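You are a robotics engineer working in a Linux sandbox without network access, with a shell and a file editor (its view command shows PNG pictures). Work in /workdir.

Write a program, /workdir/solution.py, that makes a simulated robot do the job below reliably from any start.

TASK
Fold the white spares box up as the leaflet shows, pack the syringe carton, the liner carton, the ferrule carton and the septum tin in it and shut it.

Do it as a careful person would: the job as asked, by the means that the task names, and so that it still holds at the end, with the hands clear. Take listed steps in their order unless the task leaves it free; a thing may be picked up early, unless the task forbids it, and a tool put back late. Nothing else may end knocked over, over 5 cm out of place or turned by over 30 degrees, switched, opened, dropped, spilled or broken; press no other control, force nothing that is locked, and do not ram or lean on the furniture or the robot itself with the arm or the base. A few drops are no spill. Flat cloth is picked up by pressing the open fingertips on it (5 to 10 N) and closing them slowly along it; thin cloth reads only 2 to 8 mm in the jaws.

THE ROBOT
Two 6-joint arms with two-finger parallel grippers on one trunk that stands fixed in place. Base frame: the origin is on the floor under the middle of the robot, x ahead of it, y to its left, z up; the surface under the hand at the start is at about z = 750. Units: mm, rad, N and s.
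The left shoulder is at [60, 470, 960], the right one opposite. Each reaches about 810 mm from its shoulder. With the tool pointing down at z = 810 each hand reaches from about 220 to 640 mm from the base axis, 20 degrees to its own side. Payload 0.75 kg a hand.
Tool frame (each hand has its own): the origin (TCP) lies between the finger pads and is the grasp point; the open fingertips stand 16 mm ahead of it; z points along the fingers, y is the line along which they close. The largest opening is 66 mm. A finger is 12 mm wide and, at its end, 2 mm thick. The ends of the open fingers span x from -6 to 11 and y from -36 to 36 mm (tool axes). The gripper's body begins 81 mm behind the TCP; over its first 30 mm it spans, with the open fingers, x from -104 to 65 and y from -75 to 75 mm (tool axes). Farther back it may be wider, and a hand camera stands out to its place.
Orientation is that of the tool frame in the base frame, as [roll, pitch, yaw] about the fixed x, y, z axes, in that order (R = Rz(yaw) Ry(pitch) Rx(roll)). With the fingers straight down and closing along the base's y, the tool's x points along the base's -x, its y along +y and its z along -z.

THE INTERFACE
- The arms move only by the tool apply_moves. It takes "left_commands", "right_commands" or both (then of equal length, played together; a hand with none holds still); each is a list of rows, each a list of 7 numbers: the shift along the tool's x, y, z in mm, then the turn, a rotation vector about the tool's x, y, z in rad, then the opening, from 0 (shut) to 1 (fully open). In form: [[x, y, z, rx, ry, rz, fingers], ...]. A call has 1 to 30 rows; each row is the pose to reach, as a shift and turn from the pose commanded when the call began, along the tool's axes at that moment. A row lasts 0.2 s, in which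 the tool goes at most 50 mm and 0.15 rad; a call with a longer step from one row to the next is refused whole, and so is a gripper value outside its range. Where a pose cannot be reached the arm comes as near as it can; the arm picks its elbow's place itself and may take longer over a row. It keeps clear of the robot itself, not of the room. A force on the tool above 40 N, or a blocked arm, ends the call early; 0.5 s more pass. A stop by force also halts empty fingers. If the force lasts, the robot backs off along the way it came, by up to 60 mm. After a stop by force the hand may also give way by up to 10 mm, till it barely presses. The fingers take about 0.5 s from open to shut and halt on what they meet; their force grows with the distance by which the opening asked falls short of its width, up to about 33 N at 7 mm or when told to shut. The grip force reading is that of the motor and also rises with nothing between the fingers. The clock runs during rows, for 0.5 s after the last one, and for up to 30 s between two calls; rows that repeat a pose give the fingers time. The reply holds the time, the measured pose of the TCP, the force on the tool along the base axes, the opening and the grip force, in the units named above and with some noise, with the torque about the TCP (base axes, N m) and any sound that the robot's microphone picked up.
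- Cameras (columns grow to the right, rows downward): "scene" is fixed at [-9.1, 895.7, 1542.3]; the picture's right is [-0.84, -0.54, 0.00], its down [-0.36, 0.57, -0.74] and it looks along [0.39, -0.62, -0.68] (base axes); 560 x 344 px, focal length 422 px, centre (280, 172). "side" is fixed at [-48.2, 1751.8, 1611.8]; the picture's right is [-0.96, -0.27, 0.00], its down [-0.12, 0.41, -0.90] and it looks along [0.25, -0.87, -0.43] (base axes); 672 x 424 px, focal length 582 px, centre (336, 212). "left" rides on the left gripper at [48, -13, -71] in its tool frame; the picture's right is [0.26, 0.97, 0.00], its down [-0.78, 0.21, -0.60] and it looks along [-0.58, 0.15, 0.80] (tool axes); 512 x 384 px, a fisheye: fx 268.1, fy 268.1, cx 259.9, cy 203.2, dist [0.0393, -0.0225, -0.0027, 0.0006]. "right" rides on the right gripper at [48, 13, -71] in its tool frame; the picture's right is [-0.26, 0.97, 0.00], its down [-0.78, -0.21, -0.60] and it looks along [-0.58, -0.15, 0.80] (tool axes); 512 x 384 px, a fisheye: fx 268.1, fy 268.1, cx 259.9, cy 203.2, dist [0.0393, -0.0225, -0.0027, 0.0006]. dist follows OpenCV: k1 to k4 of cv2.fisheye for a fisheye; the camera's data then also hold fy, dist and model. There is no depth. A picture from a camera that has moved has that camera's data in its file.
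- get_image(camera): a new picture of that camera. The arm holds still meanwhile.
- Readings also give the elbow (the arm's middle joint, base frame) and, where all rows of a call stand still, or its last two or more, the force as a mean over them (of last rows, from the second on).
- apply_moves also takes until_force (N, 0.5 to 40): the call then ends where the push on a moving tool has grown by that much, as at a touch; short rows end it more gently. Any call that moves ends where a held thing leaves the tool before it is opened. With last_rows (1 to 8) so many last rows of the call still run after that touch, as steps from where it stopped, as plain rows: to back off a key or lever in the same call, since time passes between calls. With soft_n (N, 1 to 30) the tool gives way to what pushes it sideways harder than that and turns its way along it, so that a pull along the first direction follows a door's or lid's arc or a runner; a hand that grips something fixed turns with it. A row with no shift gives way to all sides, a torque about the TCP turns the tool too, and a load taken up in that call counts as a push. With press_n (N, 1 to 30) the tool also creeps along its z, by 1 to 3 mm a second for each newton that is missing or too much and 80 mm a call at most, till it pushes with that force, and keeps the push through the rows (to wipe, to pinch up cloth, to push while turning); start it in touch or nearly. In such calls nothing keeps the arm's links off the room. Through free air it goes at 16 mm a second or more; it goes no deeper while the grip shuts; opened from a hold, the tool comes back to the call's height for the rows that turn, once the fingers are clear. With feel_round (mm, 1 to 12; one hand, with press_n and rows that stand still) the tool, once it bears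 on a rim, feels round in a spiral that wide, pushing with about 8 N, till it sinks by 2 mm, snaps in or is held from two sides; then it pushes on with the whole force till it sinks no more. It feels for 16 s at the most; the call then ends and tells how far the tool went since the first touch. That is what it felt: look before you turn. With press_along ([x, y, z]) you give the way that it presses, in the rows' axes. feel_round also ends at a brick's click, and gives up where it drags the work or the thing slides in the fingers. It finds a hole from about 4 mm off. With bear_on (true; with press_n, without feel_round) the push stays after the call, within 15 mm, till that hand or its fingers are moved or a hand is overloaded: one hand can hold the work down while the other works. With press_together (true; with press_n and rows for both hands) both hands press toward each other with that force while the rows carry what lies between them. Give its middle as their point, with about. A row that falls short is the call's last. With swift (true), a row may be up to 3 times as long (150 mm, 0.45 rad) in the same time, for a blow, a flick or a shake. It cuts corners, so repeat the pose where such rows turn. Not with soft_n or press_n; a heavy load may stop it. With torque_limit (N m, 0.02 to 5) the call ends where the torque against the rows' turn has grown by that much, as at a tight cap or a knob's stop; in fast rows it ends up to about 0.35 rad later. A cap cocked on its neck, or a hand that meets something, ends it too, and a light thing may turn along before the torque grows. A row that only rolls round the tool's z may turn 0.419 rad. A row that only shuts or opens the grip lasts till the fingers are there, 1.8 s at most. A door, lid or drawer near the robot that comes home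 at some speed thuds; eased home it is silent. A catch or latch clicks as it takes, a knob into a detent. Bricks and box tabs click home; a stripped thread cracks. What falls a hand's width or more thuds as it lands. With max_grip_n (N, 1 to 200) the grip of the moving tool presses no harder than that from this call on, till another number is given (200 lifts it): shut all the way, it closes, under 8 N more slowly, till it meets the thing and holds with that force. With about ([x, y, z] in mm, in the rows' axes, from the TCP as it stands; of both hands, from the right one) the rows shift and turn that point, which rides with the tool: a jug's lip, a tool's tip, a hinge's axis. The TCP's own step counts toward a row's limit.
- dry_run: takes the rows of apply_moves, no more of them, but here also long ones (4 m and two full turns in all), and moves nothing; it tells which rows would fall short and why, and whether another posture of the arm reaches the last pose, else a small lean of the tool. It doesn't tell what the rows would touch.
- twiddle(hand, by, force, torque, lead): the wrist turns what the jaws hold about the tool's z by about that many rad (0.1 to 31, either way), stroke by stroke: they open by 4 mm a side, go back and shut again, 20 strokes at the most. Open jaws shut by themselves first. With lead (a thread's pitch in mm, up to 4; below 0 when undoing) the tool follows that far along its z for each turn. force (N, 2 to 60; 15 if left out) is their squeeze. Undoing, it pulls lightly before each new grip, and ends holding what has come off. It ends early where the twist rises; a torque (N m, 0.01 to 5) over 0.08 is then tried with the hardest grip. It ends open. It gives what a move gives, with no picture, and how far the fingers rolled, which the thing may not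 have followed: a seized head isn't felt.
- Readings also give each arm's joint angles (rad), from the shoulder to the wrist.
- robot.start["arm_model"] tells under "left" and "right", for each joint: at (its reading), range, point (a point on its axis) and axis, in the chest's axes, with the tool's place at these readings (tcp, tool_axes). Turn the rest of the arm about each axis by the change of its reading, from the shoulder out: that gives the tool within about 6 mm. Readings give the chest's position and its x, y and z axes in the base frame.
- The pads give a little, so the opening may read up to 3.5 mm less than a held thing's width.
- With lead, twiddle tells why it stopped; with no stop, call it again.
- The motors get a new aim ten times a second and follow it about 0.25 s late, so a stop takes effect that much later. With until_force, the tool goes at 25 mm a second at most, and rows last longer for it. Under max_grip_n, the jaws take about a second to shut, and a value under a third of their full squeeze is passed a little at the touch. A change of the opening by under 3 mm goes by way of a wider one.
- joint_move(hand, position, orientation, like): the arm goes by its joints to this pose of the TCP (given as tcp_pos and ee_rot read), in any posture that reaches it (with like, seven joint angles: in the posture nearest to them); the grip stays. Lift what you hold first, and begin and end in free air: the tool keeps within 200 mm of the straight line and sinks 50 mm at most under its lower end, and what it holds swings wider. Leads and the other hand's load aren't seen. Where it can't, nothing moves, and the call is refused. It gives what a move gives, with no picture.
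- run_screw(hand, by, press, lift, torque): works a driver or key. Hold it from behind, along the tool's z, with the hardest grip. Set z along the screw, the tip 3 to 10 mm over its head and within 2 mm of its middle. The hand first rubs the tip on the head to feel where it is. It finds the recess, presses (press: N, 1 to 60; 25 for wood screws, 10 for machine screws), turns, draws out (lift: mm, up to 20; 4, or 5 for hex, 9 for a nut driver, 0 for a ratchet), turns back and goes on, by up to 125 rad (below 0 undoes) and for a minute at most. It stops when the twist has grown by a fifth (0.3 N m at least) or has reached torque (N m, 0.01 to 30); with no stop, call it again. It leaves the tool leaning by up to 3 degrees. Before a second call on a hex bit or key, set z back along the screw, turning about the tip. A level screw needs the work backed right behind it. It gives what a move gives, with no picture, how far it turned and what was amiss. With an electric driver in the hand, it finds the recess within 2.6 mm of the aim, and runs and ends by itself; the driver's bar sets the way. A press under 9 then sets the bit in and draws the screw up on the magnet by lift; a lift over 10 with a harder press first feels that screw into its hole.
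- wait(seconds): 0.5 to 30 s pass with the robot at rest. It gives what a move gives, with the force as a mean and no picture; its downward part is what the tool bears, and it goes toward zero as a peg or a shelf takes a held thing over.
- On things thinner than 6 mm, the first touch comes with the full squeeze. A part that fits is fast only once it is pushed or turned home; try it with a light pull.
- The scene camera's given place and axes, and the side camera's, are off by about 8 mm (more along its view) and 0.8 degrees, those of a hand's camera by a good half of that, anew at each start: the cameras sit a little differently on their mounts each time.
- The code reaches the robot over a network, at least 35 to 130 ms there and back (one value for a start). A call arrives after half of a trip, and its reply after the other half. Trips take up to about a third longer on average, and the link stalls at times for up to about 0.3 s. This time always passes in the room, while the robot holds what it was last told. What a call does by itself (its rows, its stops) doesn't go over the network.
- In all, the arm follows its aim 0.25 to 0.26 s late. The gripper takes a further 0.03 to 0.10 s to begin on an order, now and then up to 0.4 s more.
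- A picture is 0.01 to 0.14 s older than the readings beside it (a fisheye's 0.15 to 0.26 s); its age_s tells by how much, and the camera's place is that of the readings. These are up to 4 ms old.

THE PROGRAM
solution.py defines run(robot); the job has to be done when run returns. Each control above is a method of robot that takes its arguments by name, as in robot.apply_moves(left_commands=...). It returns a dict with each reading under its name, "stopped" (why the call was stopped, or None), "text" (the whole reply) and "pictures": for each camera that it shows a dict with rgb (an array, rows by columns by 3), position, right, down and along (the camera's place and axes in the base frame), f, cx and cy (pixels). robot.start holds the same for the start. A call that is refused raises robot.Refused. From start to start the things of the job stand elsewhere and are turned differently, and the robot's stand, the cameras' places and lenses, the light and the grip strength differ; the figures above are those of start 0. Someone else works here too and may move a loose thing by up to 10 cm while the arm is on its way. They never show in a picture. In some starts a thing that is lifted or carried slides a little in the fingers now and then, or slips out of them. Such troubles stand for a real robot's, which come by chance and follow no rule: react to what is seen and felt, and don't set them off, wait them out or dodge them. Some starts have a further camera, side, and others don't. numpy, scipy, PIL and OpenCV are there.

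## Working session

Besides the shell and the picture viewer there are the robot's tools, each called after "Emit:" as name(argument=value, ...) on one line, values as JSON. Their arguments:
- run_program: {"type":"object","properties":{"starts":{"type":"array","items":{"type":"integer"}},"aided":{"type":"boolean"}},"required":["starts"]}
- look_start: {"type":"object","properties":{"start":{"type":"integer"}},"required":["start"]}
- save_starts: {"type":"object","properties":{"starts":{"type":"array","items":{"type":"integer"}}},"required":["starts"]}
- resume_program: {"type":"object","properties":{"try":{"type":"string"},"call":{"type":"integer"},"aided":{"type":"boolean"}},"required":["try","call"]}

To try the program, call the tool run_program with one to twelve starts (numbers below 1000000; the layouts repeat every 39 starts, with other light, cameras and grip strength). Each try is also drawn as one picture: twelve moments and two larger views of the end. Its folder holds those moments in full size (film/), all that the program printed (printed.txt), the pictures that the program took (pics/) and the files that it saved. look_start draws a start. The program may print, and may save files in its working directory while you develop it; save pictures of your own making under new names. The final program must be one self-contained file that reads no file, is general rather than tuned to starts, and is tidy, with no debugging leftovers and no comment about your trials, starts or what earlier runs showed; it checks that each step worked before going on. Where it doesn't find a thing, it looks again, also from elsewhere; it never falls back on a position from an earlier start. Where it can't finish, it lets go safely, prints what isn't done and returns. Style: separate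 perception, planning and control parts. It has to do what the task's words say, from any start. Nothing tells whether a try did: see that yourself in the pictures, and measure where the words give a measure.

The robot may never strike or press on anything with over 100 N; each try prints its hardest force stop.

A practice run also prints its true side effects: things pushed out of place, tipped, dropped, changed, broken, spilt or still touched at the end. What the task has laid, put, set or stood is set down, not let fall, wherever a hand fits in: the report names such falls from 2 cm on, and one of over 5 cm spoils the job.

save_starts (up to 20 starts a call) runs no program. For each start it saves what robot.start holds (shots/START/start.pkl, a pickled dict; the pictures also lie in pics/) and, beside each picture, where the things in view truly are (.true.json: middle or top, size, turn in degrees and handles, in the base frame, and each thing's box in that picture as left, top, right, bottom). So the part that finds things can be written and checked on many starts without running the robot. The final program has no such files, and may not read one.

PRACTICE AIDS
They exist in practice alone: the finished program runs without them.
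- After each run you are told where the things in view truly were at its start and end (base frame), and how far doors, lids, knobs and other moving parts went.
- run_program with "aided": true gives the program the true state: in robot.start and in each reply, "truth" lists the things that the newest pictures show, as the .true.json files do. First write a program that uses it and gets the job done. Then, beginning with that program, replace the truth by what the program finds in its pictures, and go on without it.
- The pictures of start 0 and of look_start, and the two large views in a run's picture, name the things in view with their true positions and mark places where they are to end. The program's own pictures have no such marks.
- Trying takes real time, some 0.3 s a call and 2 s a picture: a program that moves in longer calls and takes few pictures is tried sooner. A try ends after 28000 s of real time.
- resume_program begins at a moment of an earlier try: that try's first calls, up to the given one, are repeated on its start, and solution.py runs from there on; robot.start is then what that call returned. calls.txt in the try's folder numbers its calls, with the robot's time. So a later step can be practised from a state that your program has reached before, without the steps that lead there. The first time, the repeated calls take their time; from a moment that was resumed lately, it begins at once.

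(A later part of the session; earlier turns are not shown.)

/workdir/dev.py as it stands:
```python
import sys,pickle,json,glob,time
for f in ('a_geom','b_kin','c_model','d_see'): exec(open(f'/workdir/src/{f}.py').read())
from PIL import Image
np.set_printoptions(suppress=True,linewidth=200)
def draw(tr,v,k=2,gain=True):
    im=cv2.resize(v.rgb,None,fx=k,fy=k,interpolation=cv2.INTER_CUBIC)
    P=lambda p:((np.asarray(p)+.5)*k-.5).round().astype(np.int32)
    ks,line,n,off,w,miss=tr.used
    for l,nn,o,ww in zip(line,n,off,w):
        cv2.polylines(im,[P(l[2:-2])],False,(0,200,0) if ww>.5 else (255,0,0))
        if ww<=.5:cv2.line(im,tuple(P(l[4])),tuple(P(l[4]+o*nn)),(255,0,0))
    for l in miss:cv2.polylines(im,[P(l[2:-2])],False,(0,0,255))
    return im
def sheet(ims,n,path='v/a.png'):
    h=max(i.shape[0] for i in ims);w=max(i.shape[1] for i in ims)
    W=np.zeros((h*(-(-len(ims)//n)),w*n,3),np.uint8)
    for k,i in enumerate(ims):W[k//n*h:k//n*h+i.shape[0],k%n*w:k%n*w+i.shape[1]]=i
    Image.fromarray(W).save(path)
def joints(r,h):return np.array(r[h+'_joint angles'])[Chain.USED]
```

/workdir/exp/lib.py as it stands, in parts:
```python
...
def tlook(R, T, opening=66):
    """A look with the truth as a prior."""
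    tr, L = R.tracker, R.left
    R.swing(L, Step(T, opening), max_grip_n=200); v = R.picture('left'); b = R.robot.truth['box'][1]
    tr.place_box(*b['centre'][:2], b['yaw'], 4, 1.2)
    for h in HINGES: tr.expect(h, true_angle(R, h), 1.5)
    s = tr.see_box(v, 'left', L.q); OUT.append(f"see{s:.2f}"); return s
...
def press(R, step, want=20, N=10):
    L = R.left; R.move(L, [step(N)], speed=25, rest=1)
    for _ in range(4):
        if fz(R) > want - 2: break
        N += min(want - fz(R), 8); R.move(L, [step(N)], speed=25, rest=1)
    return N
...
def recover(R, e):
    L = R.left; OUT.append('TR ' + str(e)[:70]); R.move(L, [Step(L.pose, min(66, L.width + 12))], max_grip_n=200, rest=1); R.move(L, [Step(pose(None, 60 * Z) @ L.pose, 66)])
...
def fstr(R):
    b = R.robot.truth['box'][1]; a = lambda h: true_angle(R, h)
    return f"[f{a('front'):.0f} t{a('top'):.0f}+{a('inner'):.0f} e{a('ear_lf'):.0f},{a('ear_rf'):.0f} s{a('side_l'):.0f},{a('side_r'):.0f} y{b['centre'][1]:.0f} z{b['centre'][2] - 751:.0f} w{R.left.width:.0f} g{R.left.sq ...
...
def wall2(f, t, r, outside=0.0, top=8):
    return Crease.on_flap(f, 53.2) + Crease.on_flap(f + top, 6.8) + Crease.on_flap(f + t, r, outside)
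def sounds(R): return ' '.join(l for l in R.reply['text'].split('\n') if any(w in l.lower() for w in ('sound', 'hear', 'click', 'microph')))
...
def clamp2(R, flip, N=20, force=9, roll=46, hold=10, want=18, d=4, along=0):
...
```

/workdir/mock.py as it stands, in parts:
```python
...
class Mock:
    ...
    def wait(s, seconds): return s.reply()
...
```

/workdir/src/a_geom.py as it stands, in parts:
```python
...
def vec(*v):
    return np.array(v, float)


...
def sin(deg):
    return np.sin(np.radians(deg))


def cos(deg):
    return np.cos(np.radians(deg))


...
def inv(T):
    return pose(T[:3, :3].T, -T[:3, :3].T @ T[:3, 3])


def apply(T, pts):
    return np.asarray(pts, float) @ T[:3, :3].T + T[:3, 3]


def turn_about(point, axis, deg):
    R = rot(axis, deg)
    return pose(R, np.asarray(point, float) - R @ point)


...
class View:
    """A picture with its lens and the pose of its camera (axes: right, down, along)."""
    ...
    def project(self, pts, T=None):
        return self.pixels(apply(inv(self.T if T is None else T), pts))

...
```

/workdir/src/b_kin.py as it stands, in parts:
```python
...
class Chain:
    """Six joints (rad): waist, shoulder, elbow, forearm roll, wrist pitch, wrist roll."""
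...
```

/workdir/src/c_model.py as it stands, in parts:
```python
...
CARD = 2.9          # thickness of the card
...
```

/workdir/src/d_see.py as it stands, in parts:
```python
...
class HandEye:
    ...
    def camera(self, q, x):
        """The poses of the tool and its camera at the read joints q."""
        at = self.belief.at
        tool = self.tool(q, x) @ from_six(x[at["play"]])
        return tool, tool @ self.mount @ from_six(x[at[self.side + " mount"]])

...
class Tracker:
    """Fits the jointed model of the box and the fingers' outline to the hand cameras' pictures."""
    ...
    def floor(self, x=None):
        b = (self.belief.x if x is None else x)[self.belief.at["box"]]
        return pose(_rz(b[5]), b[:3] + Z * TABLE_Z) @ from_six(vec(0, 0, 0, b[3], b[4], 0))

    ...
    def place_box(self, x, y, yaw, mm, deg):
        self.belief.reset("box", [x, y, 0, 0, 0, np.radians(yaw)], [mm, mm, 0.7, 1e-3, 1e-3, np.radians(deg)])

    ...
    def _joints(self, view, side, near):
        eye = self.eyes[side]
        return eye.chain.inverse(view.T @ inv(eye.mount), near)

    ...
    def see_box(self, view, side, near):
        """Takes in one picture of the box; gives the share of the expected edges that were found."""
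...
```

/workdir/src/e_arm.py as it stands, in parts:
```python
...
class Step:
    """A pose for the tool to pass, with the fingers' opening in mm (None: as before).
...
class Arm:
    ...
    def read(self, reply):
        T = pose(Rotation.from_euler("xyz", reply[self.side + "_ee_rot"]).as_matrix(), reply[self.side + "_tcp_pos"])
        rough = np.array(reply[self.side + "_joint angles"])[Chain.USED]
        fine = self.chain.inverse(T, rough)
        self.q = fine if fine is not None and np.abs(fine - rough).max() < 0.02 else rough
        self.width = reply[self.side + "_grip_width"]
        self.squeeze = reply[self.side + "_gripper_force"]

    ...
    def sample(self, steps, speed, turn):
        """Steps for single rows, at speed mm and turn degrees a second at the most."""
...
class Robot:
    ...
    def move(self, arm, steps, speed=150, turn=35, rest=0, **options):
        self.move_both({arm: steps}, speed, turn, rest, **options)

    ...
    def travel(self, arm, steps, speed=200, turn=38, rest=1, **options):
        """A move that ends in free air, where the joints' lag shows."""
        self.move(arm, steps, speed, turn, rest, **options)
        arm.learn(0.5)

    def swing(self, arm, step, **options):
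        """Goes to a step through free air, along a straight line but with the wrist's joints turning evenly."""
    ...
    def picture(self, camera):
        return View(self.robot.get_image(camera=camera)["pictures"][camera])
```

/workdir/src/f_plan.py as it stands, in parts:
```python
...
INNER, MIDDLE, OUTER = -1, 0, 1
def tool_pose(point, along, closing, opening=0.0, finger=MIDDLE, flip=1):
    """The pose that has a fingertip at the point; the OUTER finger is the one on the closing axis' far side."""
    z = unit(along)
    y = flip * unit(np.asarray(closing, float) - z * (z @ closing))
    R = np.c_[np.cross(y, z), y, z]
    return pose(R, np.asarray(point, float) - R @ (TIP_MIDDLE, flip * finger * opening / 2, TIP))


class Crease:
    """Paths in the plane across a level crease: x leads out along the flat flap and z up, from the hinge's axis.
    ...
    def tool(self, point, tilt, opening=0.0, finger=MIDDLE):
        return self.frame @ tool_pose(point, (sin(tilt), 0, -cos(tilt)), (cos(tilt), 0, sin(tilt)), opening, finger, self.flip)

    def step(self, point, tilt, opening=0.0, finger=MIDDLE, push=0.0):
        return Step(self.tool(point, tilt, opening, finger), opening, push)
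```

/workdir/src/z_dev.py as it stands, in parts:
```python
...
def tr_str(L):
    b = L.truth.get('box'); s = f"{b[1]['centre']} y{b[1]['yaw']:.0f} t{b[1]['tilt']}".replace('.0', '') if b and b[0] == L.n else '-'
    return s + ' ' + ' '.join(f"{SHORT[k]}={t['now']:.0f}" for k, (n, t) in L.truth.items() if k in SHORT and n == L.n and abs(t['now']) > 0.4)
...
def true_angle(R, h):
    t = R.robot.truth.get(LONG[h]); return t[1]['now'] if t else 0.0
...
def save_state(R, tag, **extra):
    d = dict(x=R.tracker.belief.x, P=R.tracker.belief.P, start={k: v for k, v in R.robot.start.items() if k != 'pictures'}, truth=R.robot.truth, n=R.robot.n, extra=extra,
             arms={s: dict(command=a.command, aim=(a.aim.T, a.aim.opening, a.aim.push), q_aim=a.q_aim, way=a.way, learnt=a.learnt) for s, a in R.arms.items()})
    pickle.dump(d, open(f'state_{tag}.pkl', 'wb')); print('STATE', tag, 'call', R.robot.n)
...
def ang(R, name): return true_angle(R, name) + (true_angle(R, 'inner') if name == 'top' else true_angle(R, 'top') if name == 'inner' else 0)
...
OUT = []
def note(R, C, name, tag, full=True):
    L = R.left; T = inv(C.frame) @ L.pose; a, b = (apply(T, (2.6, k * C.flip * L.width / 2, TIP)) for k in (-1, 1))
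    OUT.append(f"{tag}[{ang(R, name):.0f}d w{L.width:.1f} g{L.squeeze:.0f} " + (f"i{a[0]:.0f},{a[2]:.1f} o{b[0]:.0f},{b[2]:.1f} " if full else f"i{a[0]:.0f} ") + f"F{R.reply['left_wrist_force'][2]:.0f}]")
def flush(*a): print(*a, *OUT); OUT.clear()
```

Emit:
resume_program(try="035_start0", call=350, aided=true)

```text
start 0: the program ran to its end; ended at 743 s after 41 calls; force stops 0; side effects: none; picture: runs/038_start0/film.png
truly, at the start (base frame, mm): white spares box middle [412.0, 257.0, 751.0], turned 0.0 degrees; syringe carton middle [466.0, -183.0, 764.0], turned -121.0 degrees; white spares box inside top [412.0, 259.0, 753.0], turned 0.0 degrees; liner carton middle [404.0, -131.0, 763.0], turned -126.0 degrees; ferrule carton middle [351.0, -59.0, 763.0], turned -119.0 degrees; septum tin middle [304.0, -132.0, 764.0], turned -123.0 degrees; grey picking tray middle [392.0, -135.0, 756.0], turned -123.0 degrees; white spares box left side middle [294.0, 257.0, 751.0], turned to 0.0 degrees (shut 90.0, open 0.0); white spares box front wall middle [413.0, 149.0, 751.0], turned to -0.0 degrees (shut 90.0, open 0.0); white spares box left front ear middle [295.0, 149.0, 751.0], turned to -0.0 degrees (shut 90.0, open 0.0); white spares box wall top middle [413.0, 119.0, 751.0], turned to -0.0 degrees (shut 90.0, open 0.0); white spares box inner wall middle [413.0, 90.0, 751.0], turned to -0.0 degrees (shut 90.0, open 0.0); white spares box back wall middle [412.0, 366.0, 751.0], turned to -0.0 degrees (shut 90.0, open 0.0); white spares box left back ear middle [294.0, 364.0, 751.0], turned to 0.0 degrees (shut 90.0, open 0.0); headspace cap middle [605.0, -64.0, 821.0], turned -90.0 degrees; white spares box right side middle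 [530.0, 258.0, 751.0], turned to 0.0 degrees (shut 90.0, open 0.0)
truly, at the end (base frame, mm): white spares box middle [380.0, 322.0, 752.0], turned 4.0 degrees; syringe carton middle [466.0, -183.0, 764.0], turned -121.0 degrees; white spares box inside top [380.0, 324.0, 753.0], turned 4.0 degrees; liner carton middle [404.0, -131.0, 763.0], turned -126.0 degrees; ferrule carton middle [351.0, -59.0, 763.0], turned -119.0 degrees; septum tin middle [304.0, -132.0, 764.0], turned -123.0 degrees; white spares box inner wall middle [387.0, 233.0, 806.0], turned to 81.6 degrees (shut 90.0, open 0.0); white spares box wall top middle [389.0, 208.0, 797.0], turned to 33.3 degrees (shut 90.0, open 0.0); white spares box front wall middle [387.0, 224.0, 773.0], turned to 52.2 degrees (shut 90.0, open 0.0); white spares box right front ear middle [450.0, 247.0, 780.0], turned to 87.0 degrees (shut 90.0, open 0.0); white spares box left front ear middle [322.0, 238.0, 780.0], turned to 86.9 degrees (shut 90.0, open 0.0); white spares box right side middle [473.0, 329.0, 778.0], turned to 86.5 degrees (shut 90.0, open 0.0); white spares box left side middle [287.0, 315.0, 778.0], turned to 86.5 degrees (shut 90.0, open 0.0); white spares box right back ear middle [438.0, 408.0, 780.0], turned to 83.3 degrees (shut 90.0, open 0.0); white spares box left back ear middle [309.0, 402.0, 780.0], turned to 76.6 degrees (shut 90.0, open 0.0); vial cap middle [604.0, 200.0, 782.0], turned -90.0 degrees
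truly, parts that move: white spares box left side turns from 90 (shut) to 0 (open) degrees: 0 at the start, 0 to 90.5 on the way, 86.5 at the end; white spares box front wall turns from 90 (shut) to 0 (open) degrees: -0 at the start, -0 to 90.6 on the way, 52.2 at the end; white spares box left front ear turns from 90 (shut) to 0 (open) degrees: -0 at the start, -0 to 97.5 on the way, 86.9 at the end; white spares box wall top turns from 90 (shut) to 0 (open) degrees: -0 at the start, -0 to 60.8 on the way, 33.3 at the end; white spares box inner wall turns from 90 (shut) to 0 (open) degrees: -0 at the start, -0 to 139.6 on the way, 81.6 at the end; white spares box back wall turns from 90 (shut) to 0 (open) degrees: -0 at the start, -1.6 to 1.4 on the way, -0 at the end; white spares box left back ear turns from 90 (shut) to 0 (open) degrees: 0 at the start, 0 to 76.6 on the way, 76.6 at the end; white spares box right side turns from 90 (shut) to 0 (open) degrees: 0 at the start, 0 to 90.5 on the way, 86.5 at the end
```

```bash
cd /workdir; cat $(ls -d runs/* | tail -1)/more.txt
```

```text
[f51 t0+68 e87,87 s83,83 y318 z0 w65 g0 F4] [f81 t5+119 e90,90 s90,90 y319 z0 w65 g0 F5] [f90 t13+140 e90,90 s90,90 y315 z0 w19 g15 F-0] [f90 t28+133 e90,90 s90,90 y312 z0 w19 g8 F16] hard[f91 t55+123 e90,90 s90,90 y317 z1 w9 g23 F4]
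STATE closed call 359
12 [f90 t45+125 e90,90 s90,90 y315 z0 w14 g3 F3] up[90d w14.3 g2 i-11,19.4 o3,19.5 F-10] [f90 t45+125 e90,90 s90,90 y315 z3 w14 g2 F-10] [f90 t50+124 e90,90 s90,90 y316 z3 w11 g10 F-6] 19[90d w9.1 g12 i-8,15.6 o1,15.6 F8] [f90 t57+122 e90,90 s90,90 y318 z0 w9 g12 F8] 14[90d w8.6 g10 i-8,14.2 o1,14.2 F15] [f90 t59+120 e90,90 s90,90 y318 z0 w9 g10 F15] 9[90d w8.7 g11 i-8,9.2 o1,9.3 F16] [f90 t60+120 e90,90 s90,90 y318 z0 w9 g11 F16] [f90 t60+119 e90,90 s90,90 y318 z0 w9 g11 F16]
16 [f90 t48+122 e90,90 s90,90 y317 z4 w16 g4 F-2] up[90d w14.1 g2 i-11,22.5 o3,22.5 F-8] [f90 t48+124 e90,90 s90,90 y316 z9 w14 g2 F-8] [f90 t58+122 e90,90 s90,90 y318 z13 w8 g15 F-2] 19[90d w8.4 g15 i-11,11.0 o-3,10.9 F5] [f90 t59+120 e90,90 s90,90 y321 z3 w8 g15 F5] 14[90d w8.4 g15 i-12,9.4 o-4,9.3 F14] [f90 t60+120 e90,90 s90,90 y322 z1 w8 g15 F14] 9[90d w8.4 g16 i-12,7.5 o-4,7.5 F22] [f90 t60+119 e90,90 s90,90 y322 z1 w8 g16 F22] [f90 t60+119 e90,90 s90,90 y322 z1 w8 g16 F22]
20 [f90 t48+121 e90,90 s90,90 y316 z4 w17 g2 F-2] up[90d w14.0 g2 i-10,21.4 o4,21.5 F-8] [f90 t48+124 e90,90 s90,90 y314 z8 w14 g2 F-8] [f90 t58+121 e90,90 s90,90 y317 z13 w8 g19 F-0] 19[90d w8.2 g19 i-11,9.9 o-2,9.8 F4] [f90 t59+120 e90,90 s90,90 y321 z2 w8 g19 F4] 14[90d w8.2 g19 i-11,8.7 o-3,8.7 F18] [f90 t60+120 e90,90 s90,90 y321 z1 w8 g19 F18] 9[90d w8.2 g20 i-11,7.3 o-3,7.3 F22] [f90 t60+119 e90,90 s90,90 y321 z1 w8 g20 F22] [f90 t61+119 e90,90 s90,90 y321 z1 w8 g20 F22]
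26 [f90 t52+120 e90,90 s90,90 y318 z5 w14 g2 F-9] up[90d w14.5 g1 i-11,20.0 o4,19.9 F-8] [f90 t52+120 e90,90 s90,90 y315 z11 w14 g1 F-8] [f90 t59+121 e90,90 s90,90 y317 z17 w8 g25 F-7] 19[90d w7.9 g25 i-11,7.9 o-4,7.8 F4] [f90 t59+120 e90,90 s90,90 y322 z4 w8 g25 F4] 14[90d w7.9 g25 i-13,4.9 o-5,4.7 F16] [f90 t60+120 e90,90 s90,90 y323 z1 w8 g25 F16] 9[90d w7.9 g25 i-13,4.6 o-5,4.5 F25] [f90 t60+119 e90,90 s90,90 y323 z1 w8 g25 F25] [f90 t61+119 e90,90 s90,90 y323 z1 w8 g25 F25]
[f55 t33+82 e87,87 s87,87 y321 z0 w66 g0 F-8] [f52 t33+82 e87,87 s86,86 y322 z1 w66 g0 F-8]
[380, 322, 752] y4 t0 side_l=86 front=52 ear_lf=87 top=33 inner=82 ear_lb=77 side_r=86 ear_rb=83 ear_rf=87 see0.90
STATE d call 391
```

```bash
cd /workdir; cat > an15.py <<'EOF'
exec(open('dev.py').read())
log=pickle.load(open('runs/021_start0/log.pkl','rb')); st=log[0][2]
ch={s:Chain(st,s) for s in ('left','right')}; tr=Tracker(ch)
d=pickle.load(open('runs/021_start0/state_a.pkl','rb')); tr.belief.x,tr.belief.P=d['x'],d['P']
ims=[]; q=None
for n,(k,a,r) in enumerate(log):
    if k!='get_image': q=joints(r,'left'); continue
    b=[t for t in r['truth'] if t['name']=='white spares box']
    if not b: continue
    b=b[0]; v=View(r['pictures']['left']); tr.place_box(*b['centre'][:2],b['yaw'],4,1.2); s=tr.see_box(v,'left',q)
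    cam=tr.eyes['left'].camera(tr._joints(v,'left',q),tr.belief.x)[1]; c=apply(inv(tr.floor()),cam[:3,3]); print(n,round(s,2),c.round())
    if c[1]<-20 and len(ims)<3:
        k=5; xs=np.arange(-100,10,1/k); ys=np.arange(-55,-205,-1/k)
        g=np.stack([*np.meshgrid(xs,ys),np.full((len(ys),len(xs)),CARD)],-1); im=v.sample(v.rgb,v.project(apply(tr.floor(),g),cam)).astype(float)
        im=np.clip((im-np.percentile(im,1))/(np.percentile(im,99)-np.percentile(im,1))*255,0,255).astype(np.uint8)
        for y in (-70,-75,-81.5,-134.7,-141.5,-191.3,-196): cv2.line(im,(0,int((-55-y)*k)),(40,int((-55-y)*k)),(255,0,0)); cv2.putText(im,str(y),(42,int((-55-y)*k)+4),0,.4,(255,0,0))
        ims.append(im)
    if n>60: break
sheet(ims,3)
EOF
python3 an15.py
```

```text
3 0.95 [-60.  30. 347.]
5 0.92 [ -9.  49. 227.]
7 0.92 [-25. -20. 183.]
9 0.95 [  6.  10. 185.]
11 0.86 [-47. -22. 175.]
18 0.91 [-17. -14. 211.]
20 0.94 [-104.  -45.  173.]
26 0.97 [-104.  -44.  176.]
35 0.97 [-115.  -42.  174.]
41 0.97 [-103.  -46.  176.]
49 0.92 [-112.  -41.  173.]
56 0.95 [-117.  -42.  174.]
64 0.94 [-114.  -41.  173.]
```

View /workdir/v/a.png

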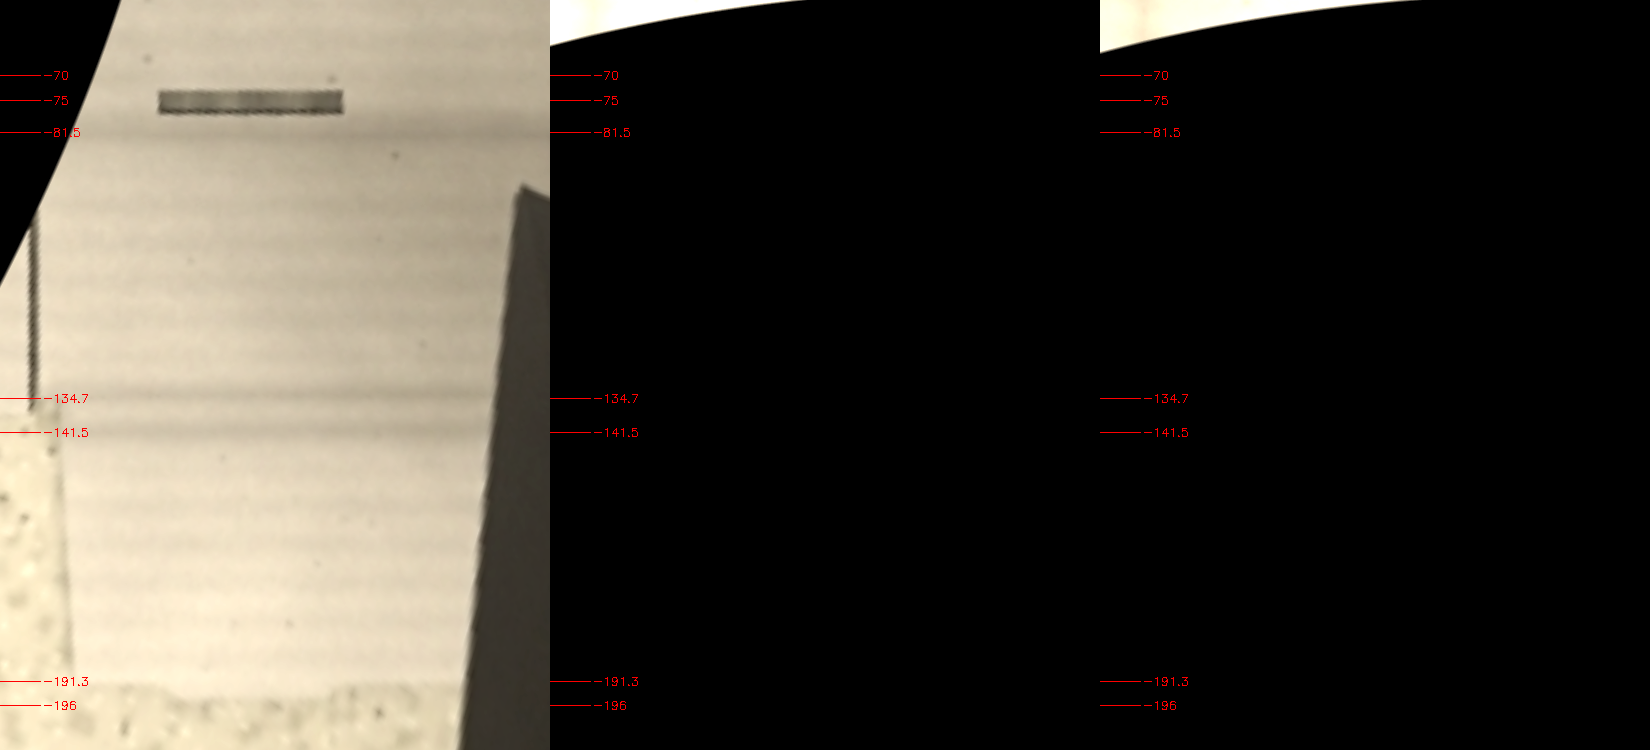

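```bash
cd /workdir; cat >> exp/lib.py <<'EOF'
def ridge(R, flip, r=3, w=36, yaw=50):
    L = R.left; C = Crease(R.tracker.floor(), 'front', flip); f0, top, t0 = true_angle(R, 'front'), true_angle(R, 'top'), ang(R, 'inner')
    close = vec(cos(yaw), sin(yaw), 0)
    def at(P, tau, N=0):
        T = turn_about(P, Y, -tau) @ tool_pose(P, -Z, close, w, OUTER, flip)
        return Step(C.frame @ T, w, N)
    root = lambda f, top: wall2(f, 180 - f, r, CARD / 2, top)
    R.swing(L, at(root(f0, top) + 45 * Z, 0)); R.travel(L, [at(root(f0, top) + 16 * Z, 0)], speed=60); OUT.append(fstr(R))
    for f, dz, tau in ((f0, 5, 0), (f0 + 6, 2, 0), (68, 1.5, 0), (78, 1, 0), (89, 1, 0)):
        R.move(L, [at(root(f, top) + dz * Z, tau)], speed=30, rest=1); OUT.append(f"{f:.0f}" + fstr(R))
    flush()
    for N, tp in ((6, top), (12, top + 15), (18, top + 30), (24, 90), (30, 90)):
        R.move(L, [at(root(89, tp), 6, N)], speed=30, rest=2); OUT.append(f"N{N}" + fstr(R) + sounds(R))
    R.robot.wait(seconds=5); OUT.append(fstr(R))
    R.move(L, [at(root(89, 90) + 3 * Z, 6), at(root(70, 60) + 20 * Z, 0), at(root(70, 60) + 60 * Z, 0)], speed=60); OUT.append(fstr(R)); flush()
EOF
cat > exp/e26.py <<'EOF'
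RESUME = '/workdir/runs/038_start0/state_d.pkl'
def experiment(R):
    tr, L = R.tracker, R.left; flip = R.extra['flip']
    for v in (dict(), dict(r=0), dict(r=6)):
        try: ridge(R, flip, **v)
        except Trouble as e: recover(R, e); flush()
        tlook(R, Crease(tr.floor(), 'front', flip).tool((0, 0, 140), 0)); flush(v, tr_str(R.robot))
        if true_angle(R, 'top') > 75: break
    save_state(R, 'd', flip=flip)
EOF
./mk e26
```

```text
ok
```

Emit:
resume_program(try="038_start0", call=391, aided=true)

```text
start 0: the program ran to its end; ended at 820 s after 48 calls; force stops 0; side effects: none; picture: runs/039_start0/film.png
truly, at the start (base frame, mm): white spares box middle [412.0, 257.0, 751.0], turned 0.0 degrees; syringe carton middle [466.0, -183.0, 764.0], turned -121.0 degrees; white spares box inside top [412.0, 259.0, 753.0], turned 0.0 degrees; liner carton middle [404.0, -131.0, 763.0], turned -126.0 degrees; ferrule carton middle [351.0, -59.0, 763.0], turned -119.0 degrees; septum tin middle [304.0, -132.0, 764.0], turned -123.0 degrees; grey picking tray middle [392.0, -135.0, 756.0], turned -123.0 degrees; white spares box left side middle [294.0, 257.0, 751.0], turned to 0.0 degrees (shut 90.0, open 0.0); white spares box front wall middle [413.0, 149.0, 751.0], turned to -0.0 degrees (shut 90.0, open 0.0); white spares box left front ear middle [295.0, 149.0, 751.0], turned to -0.0 degrees (shut 90.0, open 0.0); white spares box wall top middle [413.0, 119.0, 751.0], turned to -0.0 degrees (shut 90.0, open 0.0); white spares box inner wall middle [413.0, 90.0, 751.0], turned to -0.0 degrees (shut 90.0, open 0.0); white spares box back wall middle [412.0, 366.0, 751.0], turned to -0.0 degrees (shut 90.0, open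 0.0); white spares box left back ear middle [294.0, 364.0, 751.0], turned to 0.0 degrees (shut 90.0, open 0.0); headspace cap middle [605.0, -64.0, 821.0], turned -90.0 degrees; white spares box right side middle [530.0, 258.0, 751.0], turned to 0.0 degrees (shut 90.0, open 0.0)
truly, at the end (base frame, mm): white spares box middle [377.0, 334.0, 752.0], turned 4.0 degrees; syringe carton middle [466.0, -183.0, 764.0], turned -121.0 degrees; white spares box inside top [377.0, 336.0, 753.0], turned 4.0 degrees; liner carton middle [404.0, -131.0, 763.0], turned -126.0 degrees; ferrule carton middle [351.0, -59.0, 763.0], turned -119.0 degrees; septum tin middle [304.0, -132.0, 764.0], turned -123.0 degrees; white spares box inner wall middle [383.0, 246.0, 805.0], turned to 82.0 degrees (shut 90.0, open 0.0); white spares box wall top middle [385.0, 220.0, 797.0], turned to 34.6 degrees (shut 90.0, open 0.0); white spares box front wall middle [384.0, 236.0, 773.0], turned to 52.2 degrees (shut 90.0, open 0.0); white spares box right front ear middle [446.0, 259.0, 780.0], turned to 87.1 degrees (shut 90.0, open 0.0); white spares box left front ear middle [319.0, 250.0, 780.0], turned to 87.1 degrees (shut 90.0, open 0.0); white spares box right side middle [470.0, 340.0, 778.0], turned to 86.6 degrees (shut 90.0, open 0.0); white spares box left side middle [284.0, 328.0, 778.0], turned to 86.7 degrees (shut 90.0, open 0.0); white spares box right back ear middle [436.0, 420.0, 780.0], turned to 83.3 degrees (shut 90.0, open 0.0); white spares box left back ear middle [307.0, 415.0, 780.0], turned to 76.6 degrees (shut 90.0, open 0.0); white spares box back wall middle [370.0, 442.0, 752.0], turned to -0.0 degrees (shut 90.0, open 0.0)
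truly, parts that move: white spares box left side turns from 90 (shut) to 0 (open) degrees: 0 at the start, 0 to 90.5 on the way, 86.7 at the end; white spares box front wall turns from 90 (shut) to 0 (open) degrees: -0 at the start, -0 to 90.6 on the way, 52.2 at the end; white spares box left front ear turns from 90 (shut) to 0 (open) degrees: -0 at the start, -0 to 97.5 on the way, 87.1 at the end; white spares box wall top turns from 90 (shut) to 0 (open) degrees: -0 at the start, -0 to 60.8 on the way, 34.6 at the end; white spares box inner wall turns from 90 (shut) to 0 (open) degrees: -0 at the start, -0 to 139.6 on the way, 82 at the end; white spares box back wall turns from 90 (shut) to 0 (open) degrees: -0 at the start, -1.6 to 1.4 on the way, -0 at the end; white spares box left back ear turns from 90 (shut) to 0 (open) degrees: 0 at the start, 0 to 76.6 on the way, 76.6 at the end; white spares box right side turns from 90 (shut) to 0 (open) degrees: 0 at the start, 0 to 90.5 on the way, 86.6 at the end
```

```bash
cd /workdir; cat $(ls -d runs/* | tail -1)/more.txt
```

```text
[f52 t33+82 e87,87 s86,86 y322 z1 w36 g0 F5] 52[f52 t33+82 e87,87 s86,86 y322 z1 w36 g0 F5] 58[f52 t34+83 e87,87 s86,86 y323 z0 w36 g0 F-4] 68[f52 t34+82 e87,87 s86,86 y323 z0 w36 g0 F-4] 78[f52 t34+82 e87,87 s86,86 y324 z0 w36 g0 F-4] 89[f52 t34+82 e87,87 s86,86 y324 z0 w36 g0 F-4]
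N6[f52 t35+87 e88,88 s90,90 y324 z0 w36 g0 F4] N12[f52 t35+87 e88,88 s90,90 y324 z0 w36 g0 F6] N18[f52 t35+87 e88,88 s90,90 y324 z0 w36 g1 F11] N24[f52 t35+87 e88,88 s90,90 y324 z0 w36 g0 F18] N30[f52 t35+87 e88,88 s90,90 y324 z0 w36 g1 F20] [f52 t35+87 e90,90 s90,90 y324 z0 w36 g1 F20] [f52 t35+82 e87,87 s87,87 y325 z1 w36 g0 F-9]
{} [379, 325, 752] y4 t0 side_l=87 front=52 ear_lf=87 top=35 inner=82 ear_lb=77 side_r=87 ear_rb=83 ear_rf=87 see0.89
[f52 t35+82 e87,87 s87,87 y325 z1 w36 g0 F6] 52[f52 t35+82 e87,87 s87,87 y325 z0 w36 g0 F5] 58[f52 t35+83 e87,87 s87,87 y326 z0 w36 g0 F-4] 68[f52 t35+82 e87,87 s87,87 y328 z0 w36 g0 F-5] 78[f52 t35+82 e87,87 s87,86 y328 z0 w36 g0 F-5] 89[f52 t35+82 e87,87 s87,86 y329 z1 w36 g0 F-5]
N6[f51 t35+86 e87,87 s90,90 y329 z0 w36 g0 F6] N12[f52 t35+86 e88,88 s90,90 y329 z0 w36 g0 F7] N18[f52 t35+86 e88,88 s90,90 y329 z0 w36 g0 F10] N24[f52 t35+86 e88,88 s90,90 y329 z0 w36 g0 F20] N30[f52 t35+86 e88,89 s90,90 y329 z0 w36 g1 F18] [f52 t35+86 e92,92 s90,90 y329 z0 w36 g1 F18] [f52 t35+82 e87,87 s87,87 y330 z1 w36 g0 F-8]
{'r': 0} [378, 330, 752] y4 t0 side_l=87 front=52 ear_lf=87 top=35 inner=82 ear_lb=77 side_r=87 ear_rb=83 ear_rf=87 see0.91
[f52 t35+82 e87,87 s87,87 y330 z1 w36 g0 F6] 52[f52 t35+82 e87,87 s87,87 y330 z1 w36 g0 F6] 58[f55 t35+82 e90,90 s87,87 y331 z0 w36 g0 F-4] 68[f52 t35+82 e87,87 s87,87 y333 z0 w36 g0 F-5] 78[f52 t35+82 e87,87 s87,87 y333 z0 w36 g0 F-5] 89[f52 t35+82 e87,87 s87,87 y333 z0 w36 g0 F-4]
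N6[f53 t35+86 e88,88 s90,90 y333 z0 w36 g0 F6] N12[f53 t35+86 e88,88 s90,90 y333 z0 w36 g0 F12] N18[f53 t35+86 e88,88 s90,90 y333 z0 w36 g0 F16] N24[f53 t35+86 e88,88 s90,90 y333 z0 w36 g0 F18] N30[f53 t35+86 e89,89 s90,90 y333 z0 w36 g0 F24] [f53 t35+86 e91,91 s90,90 y333 z0 w36 g0 F24] [f52 t35+82 e87,87 s87,87 y334 z1 w36 g0 F-8]
{'r': 6} [377, 334, 752] y4 t0 side_l=87 front=52 ear_lf=87 top=35 inner=82 ear_lb=77 side_r=87 ear_rb=83 ear_rf=87 see0.91
STATE d call 439
```

```bash
cd /workdir; cat >> exp/lib.py <<'EOF'
def top_pinch(R, flip, d=11, force=15, roll=22, want=22, hold=10):
    L = R.left; tr = R.tracker; C = Crease(tr.floor(), 'top', flip); a = ang(R, 'inner'); P = vec(-d, 0, CARD / 2)
    xe = 6.8 + 50 * cos(a); w = d + max(xe, 8.3) + 7
    R.swing(L, C.step(P + 70 * Z, 0, w, INNER)); R.travel(L, [C.step(P + 7 * Z, 1, w, INNER)], speed=80)
    N = press(R, lambda N: C.step(P, 1.5, w, INNER, N), want, 16); note(R, C, 'top', f'N{N:.0f}')
    R.move(L, [C.step(P, 1, d + 12, INNER, N)], speed=20, rest=1); note(R, C, 'top', 'c'); OUT.append(fstr(R))
    R.move(L, [Step(C.tool(P, 1, d + 8, INNER), 0, N)], rest=4, max_grip_n=force); note(R, C, 'top', 's'); OUT.append(fstr(R))
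    w = L.width + 1
    for r in np.linspace(1, roll, 4)[1:]:
        R.move(L, [Step(C.tool(P, r, w - 5 * r / roll, INNER), 0, N)], turn=20, speed=30, rest=2); OUT.append(f"{r:.0f}" + fstr(R))
    R.robot.wait(seconds=hold); OUT.append(fstr(R))
    R.move(L, [Step(C.tool(P + 3 * Z - 12 * X, roll, 50, INNER), 50)], speed=30, rest=2, max_grip_n=200); OUT.append(fstr(R))
    R.move(L, [C.step(P + vec(-28, 0, 30), 10, 66, INNER), C.step(P + vec(-28, 0, 80), 5, 66, INNER)]); OUT.append(fstr(R))
EOF
cat > exp/e27.py <<'EOF'
RESUME = '/workdir/runs/031_start0/state_a.pkl'
def experiment(R):
    tr, L = R.tracker, R.left; flip = R.extra['flip']
    for v in (dict(), dict(force=22, roll=30), dict(d=16, force=22, roll=30, want=26)):
        try: top_pinch(R, flip, **v)
        except Trouble as e: recover(R, e)
        flush(v); tlook(R, Crease(tr.floor(), 'front', flip).tool((40, 0, 120), 0)); flush(tr_str(R.robot))
        if true_angle(R, 'top') > 40: break
    save_state(R, 'top', flip=flip)
    for roll in (46, 46):
        try: clamp2(R, flip, roll=roll, force=5)
        except Trouble as e: recover(R, e)
        flush(); tlook(R, Crease(tr.floor(), 'front', flip).tool((20, 0, 140), 0)); flush(tr_str(R.robot))
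    save_state(R, 'c', flip=flip)
EOF
./mk e27
```

```text
ok
```

Emit:
resume_program(try="031_start0", call=276, aided=true)

```text
start 0: the program ran to its end; ended at 673 s after 73 calls; force stops 0; side effects: none; picture: runs/040_start0/film.png
truly, at the start (base frame, mm): white spares box middle [412.0, 257.0, 751.0], turned 0.0 degrees; syringe carton middle [466.0, -183.0, 764.0], turned -121.0 degrees; white spares box inside top [412.0, 259.0, 753.0], turned 0.0 degrees; liner carton middle [404.0, -131.0, 763.0], turned -126.0 degrees; ferrule carton middle [351.0, -59.0, 763.0], turned -119.0 degrees; septum tin middle [304.0, -132.0, 764.0], turned -123.0 degrees; grey picking tray middle [392.0, -135.0, 756.0], turned -123.0 degrees; white spares box left side middle [294.0, 257.0, 751.0], turned to 0.0 degrees (shut 90.0, open 0.0); white spares box front wall middle [413.0, 149.0, 751.0], turned to -0.0 degrees (shut 90.0, open 0.0); white spares box left front ear middle [295.0, 149.0, 751.0], turned to -0.0 degrees (shut 90.0, open 0.0); white spares box wall top middle [413.0, 119.0, 751.0], turned to -0.0 degrees (shut 90.0, open 0.0); white spares box inner wall middle [413.0, 90.0, 751.0], turned to -0.0 degrees (shut 90.0, open 0.0); white spares box back wall middle [412.0, 366.0, 751.0], turned to -0.0 degrees (shut 90.0, open 0.0); white spares box left back ear middle [294.0, 364.0, 751.0], turned to 0.0 degrees (shut 90.0, open 0.0); headspace cap middle [605.0, -64.0, 821.0], turned -90.0 degrees; white spares box right side middle [530.0, 258.0, 751.0], turned to 0.0 degrees (shut 90.0, open 0.0)
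truly, at the end (base frame, mm): white spares box middle [375.0, 458.0, 752.0], turned 3.0 degrees; syringe carton middle [466.0, -183.0, 764.0], turned -121.0 degrees; white spares box inside top [375.0, 459.0, 753.0], turned 3.0 degrees; liner carton middle [404.0, -131.0, 763.0], turned -126.0 degrees; ferrule carton middle [351.0, -59.0, 763.0], turned -119.0 degrees; septum tin middle [304.0, -132.0, 764.0], turned -123.0 degrees; white spares box inner wall middle [382.0, 313.0, 780.0], turned to 79.1 degrees (shut 90.0, open 0.0); white spares box wall top middle [381.0, 320.0, 754.0], turned to 0.3 degrees (shut 90.0, open 0.0); white spares box right front ear middle [444.0, 380.0, 781.0], turned to 84.0 degrees (shut 90.0, open 0.0); white spares box left front ear middle [313.0, 373.0, 781.0], turned to 82.8 degrees (shut 90.0, open 0.0); white spares box front wall middle [380.0, 349.0, 753.0], turned to 2.3 degrees (shut 90.0, open 0.0); white spares box right side middle [469.0, 462.0, 778.0], turned to 83.8 degrees (shut 90.0, open 0.0); white spares box left side middle [280.0, 453.0, 778.0], turned to 83.9 degrees (shut 90.0, open 0.0); grey picking tray middle [392.0, -135.0, 756.0], turned -123.0 degrees; vial cap middle [604.0, 200.0, 782.0], turned -90.0 degrees; white spares box right back ear middle [436.0, 542.0, 781.0], turned to 83.6 degrees (shut 90.0, open 0.0)
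truly, parts that move: white spares box left side turns from 90 (shut) to 0 (open) degrees: 0 at the start, 0 to 84 on the way, 83.9 at the end; white spares box front wall turns from 90 (shut) to 0 (open) degrees: -0 at the start, -0.2 to 10.7 on the way, 2.3 at the end; white spares box left front ear turns from 90 (shut) to 0 (open) degrees: -0 at the start, -0 to 82.9 on the way, 82.8 at the end; white spares box wall top turns from 90 (shut) to 0 (open) degrees: -0 at the start, -0 to 9.3 on the way, 0.3 at the end; white spares box inner wall turns from 90 (shut) to 0 (open) degrees: -0 at the start, -0 to 135 on the way, 79.1 at the end; white spares box back wall turns from 90 (shut) to 0 (open) degrees: -0 at the start, -0.3 to 1 on the way, -0.1 at the end; white spares box left back ear turns from 90 (shut) to 0 (open) degrees: 0 at the start, 0 to 76.7 on the way, 76.7 at the end; white spares box right side turns from 90 (shut) to 0 (open) degrees: 0 at the start, 0 to 83.9 on the way, 83.8 at the end
```

```bash
cd /workdir; cat $(ls -d runs/* | tail -1)/more.txt
```

```text
{} N27[80d w33.8 g1 i-17,-1.0 o17,-0.7 F23] c[90d w23.9 g4 i-15,-1.3 o9,-1.2 F22] [f-0 t3+87 e83,84 s84,84 y286 z1 w24 g4 F22] s[94d w22.6 g16 i-14,-1.2 o8,-1.0 F20] [f-0 t3+91 e83,84 s84,84 y286 z1 w23 g16 F20] 8[f-0 t8+102 e83,84 s84,84 y286 z1 w22 g13 F22] 15[f-0 t2+106 e83,84 s84,84 y292 z1 w9 g4 F13] 22[f-0 t1+111 e83,84 s84,84 y295 z1 w2 g15 F14] [f-0 t1+111 e83,84 s84,84 y296 z1 w2 g15 F14] [f-0 t1+79 e83,84 s84,84 y314 z1 w50 g0 F-9] [f-0 t1+79 e83,84 s84,84 y314 z1 w66 g0 F-6]
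[383, 314, 752] y2 t0 side_l=84 ear_lf=83 top=1 inner=79 side_r=84 ear_rf=84 see0.98
{'force': 22, 'roll': 30} N30[80d w34.0 g0 i-15,-0.4 o19,0.3 F20] c[85d w24.4 g2 i-14,-0.3 o11,0.1 F21] [f-0 t2+83 e83,84 s84,84 y312 z1 w24 g2 F21] s[96d w21.9 g19 i-13,-0.5 o8,-0.1 F17] [f-0 t4+92 e83,84 s84,84 y312 z1 w22 g19 F17] 11[f-0 t1+100 e83,84 s84,84 y321 z1 w4 g4 F12] 20[f-0 t2+107 e83,84 s84,84 y322 z0 w2 g18 F12] 30[f-0 t8+110 e83,84 s84,84 y326 z0 w2 g18 F8] [f-0 t8+110 e83,84 s84,84 y326 z0 w2 g18 F8] [f-0 t0+79 e83,84 s84,84 y339 z1 w50 g0 F-8] [f-0 t0+79 e83,84 s84,84 y339 z1 w66 g0 F-8]
[382, 339, 752] y1 t0 side_l=84 ear_lf=83 inner=79 side_r=84 ear_rf=84 see1.00
{'d': 16, 'force': 22, 'roll': 30, 'want': 26} N40[80d w38.3 g0 i-20,-0.1 o18,0.6 F25] c[88d w28.3 g3 i-18,-0.3 o10,-0.0 F27] [f-0 t2+86 e83,84 s84,84 y338 z1 w28 g3 F27] s[94d w27.4 g18 i-19,-0.3 o9,-0.1 F26] [f-0 t2+91 e83,84 s84,84 y338 z1 w27 g18 F26] 11[f-0 t0+104 e83,84 s84,84 y345 z1 w8 g8 F20] 20[f-0 t2+108 e83,84 s84,84 y348 z1 w2 g18 F15] 30[f-0 t8+111 e83,84 s84,84 y352 z0 w2 g18 F10] [f-0 t8+111 e83,84 s84,84 y352 z0 w2 g18 F10] [f-0 t1+79 e83,84 s84,84 y370 z1 w50 g0 F-8] [f-0 t1+79 e83,84 s84,84 y370 z1 w66 g0 F-9]
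[379, 370, 752] y1 t0 side_l=84 ear_lf=83 top=1 inner=79 side_r=84 ear_rf=84 see0.98
STATE top call 325
[f0 t1+80 e83,84 s84,84 y375 z0 w66 g0 F5] N20[0d w65.7 g1 i-6,0.2 o60,1.2 F19] [f0 t2+88 e83,84 s84,84 y375 z1 w61 g5 F19] 24[f0 t3+101 e83,84 s84,84 y386 z0 w43 g0 F5] 46[f2 t5+108 e83,84 s84,84 y406 z0 w12 g2 F4] [f5 t7+118 e83,84 s84,84 y399 z0 w12 g2 F4] [f-0 t0+103 e83,84 s84,84 y402 z0 w3 g4 F2] [f-0 t1+79 e83,84 s84,84 y410 z1 w66 g0 F-8]
[377, 410, 752] y1 t0 side_l=84 ear_lf=83 top=1 inner=79 side_r=84 ear_rb=84 ear_rf=84 see0.94
[f0 t1+80 e83,84 s84,84 y415 z1 w66 g0 F5] N20[0d w65.8 g0 i-6,0.0 o60,1.0 F20] [f0 t2+90 e83,84 s84,84 y415 z1 w61 g6 F16] 24[f4 t3+96 e83,84 s84,84 y433 z1 w33 g0 F4] 46[f11 t7+118 e83,84 s84,84 y442 z2 w2 g27 F6] [f10 t6+118 e83,84 s84,84 y442 z2 w2 g27 F6] [f0 t0+104 e83,84 s84,84 y442 z1 w2 g6 F2] [f2 t0+79 e83,84 s84,84 y458 z1 w66 g0 F-9]
[375, 458, 752] y3 t0 side_l=84 front=2 ear_lf=83 inner=79 side_r=84 ear_rb=84 ear_rf=84 see0.98
STATE c call 349
```

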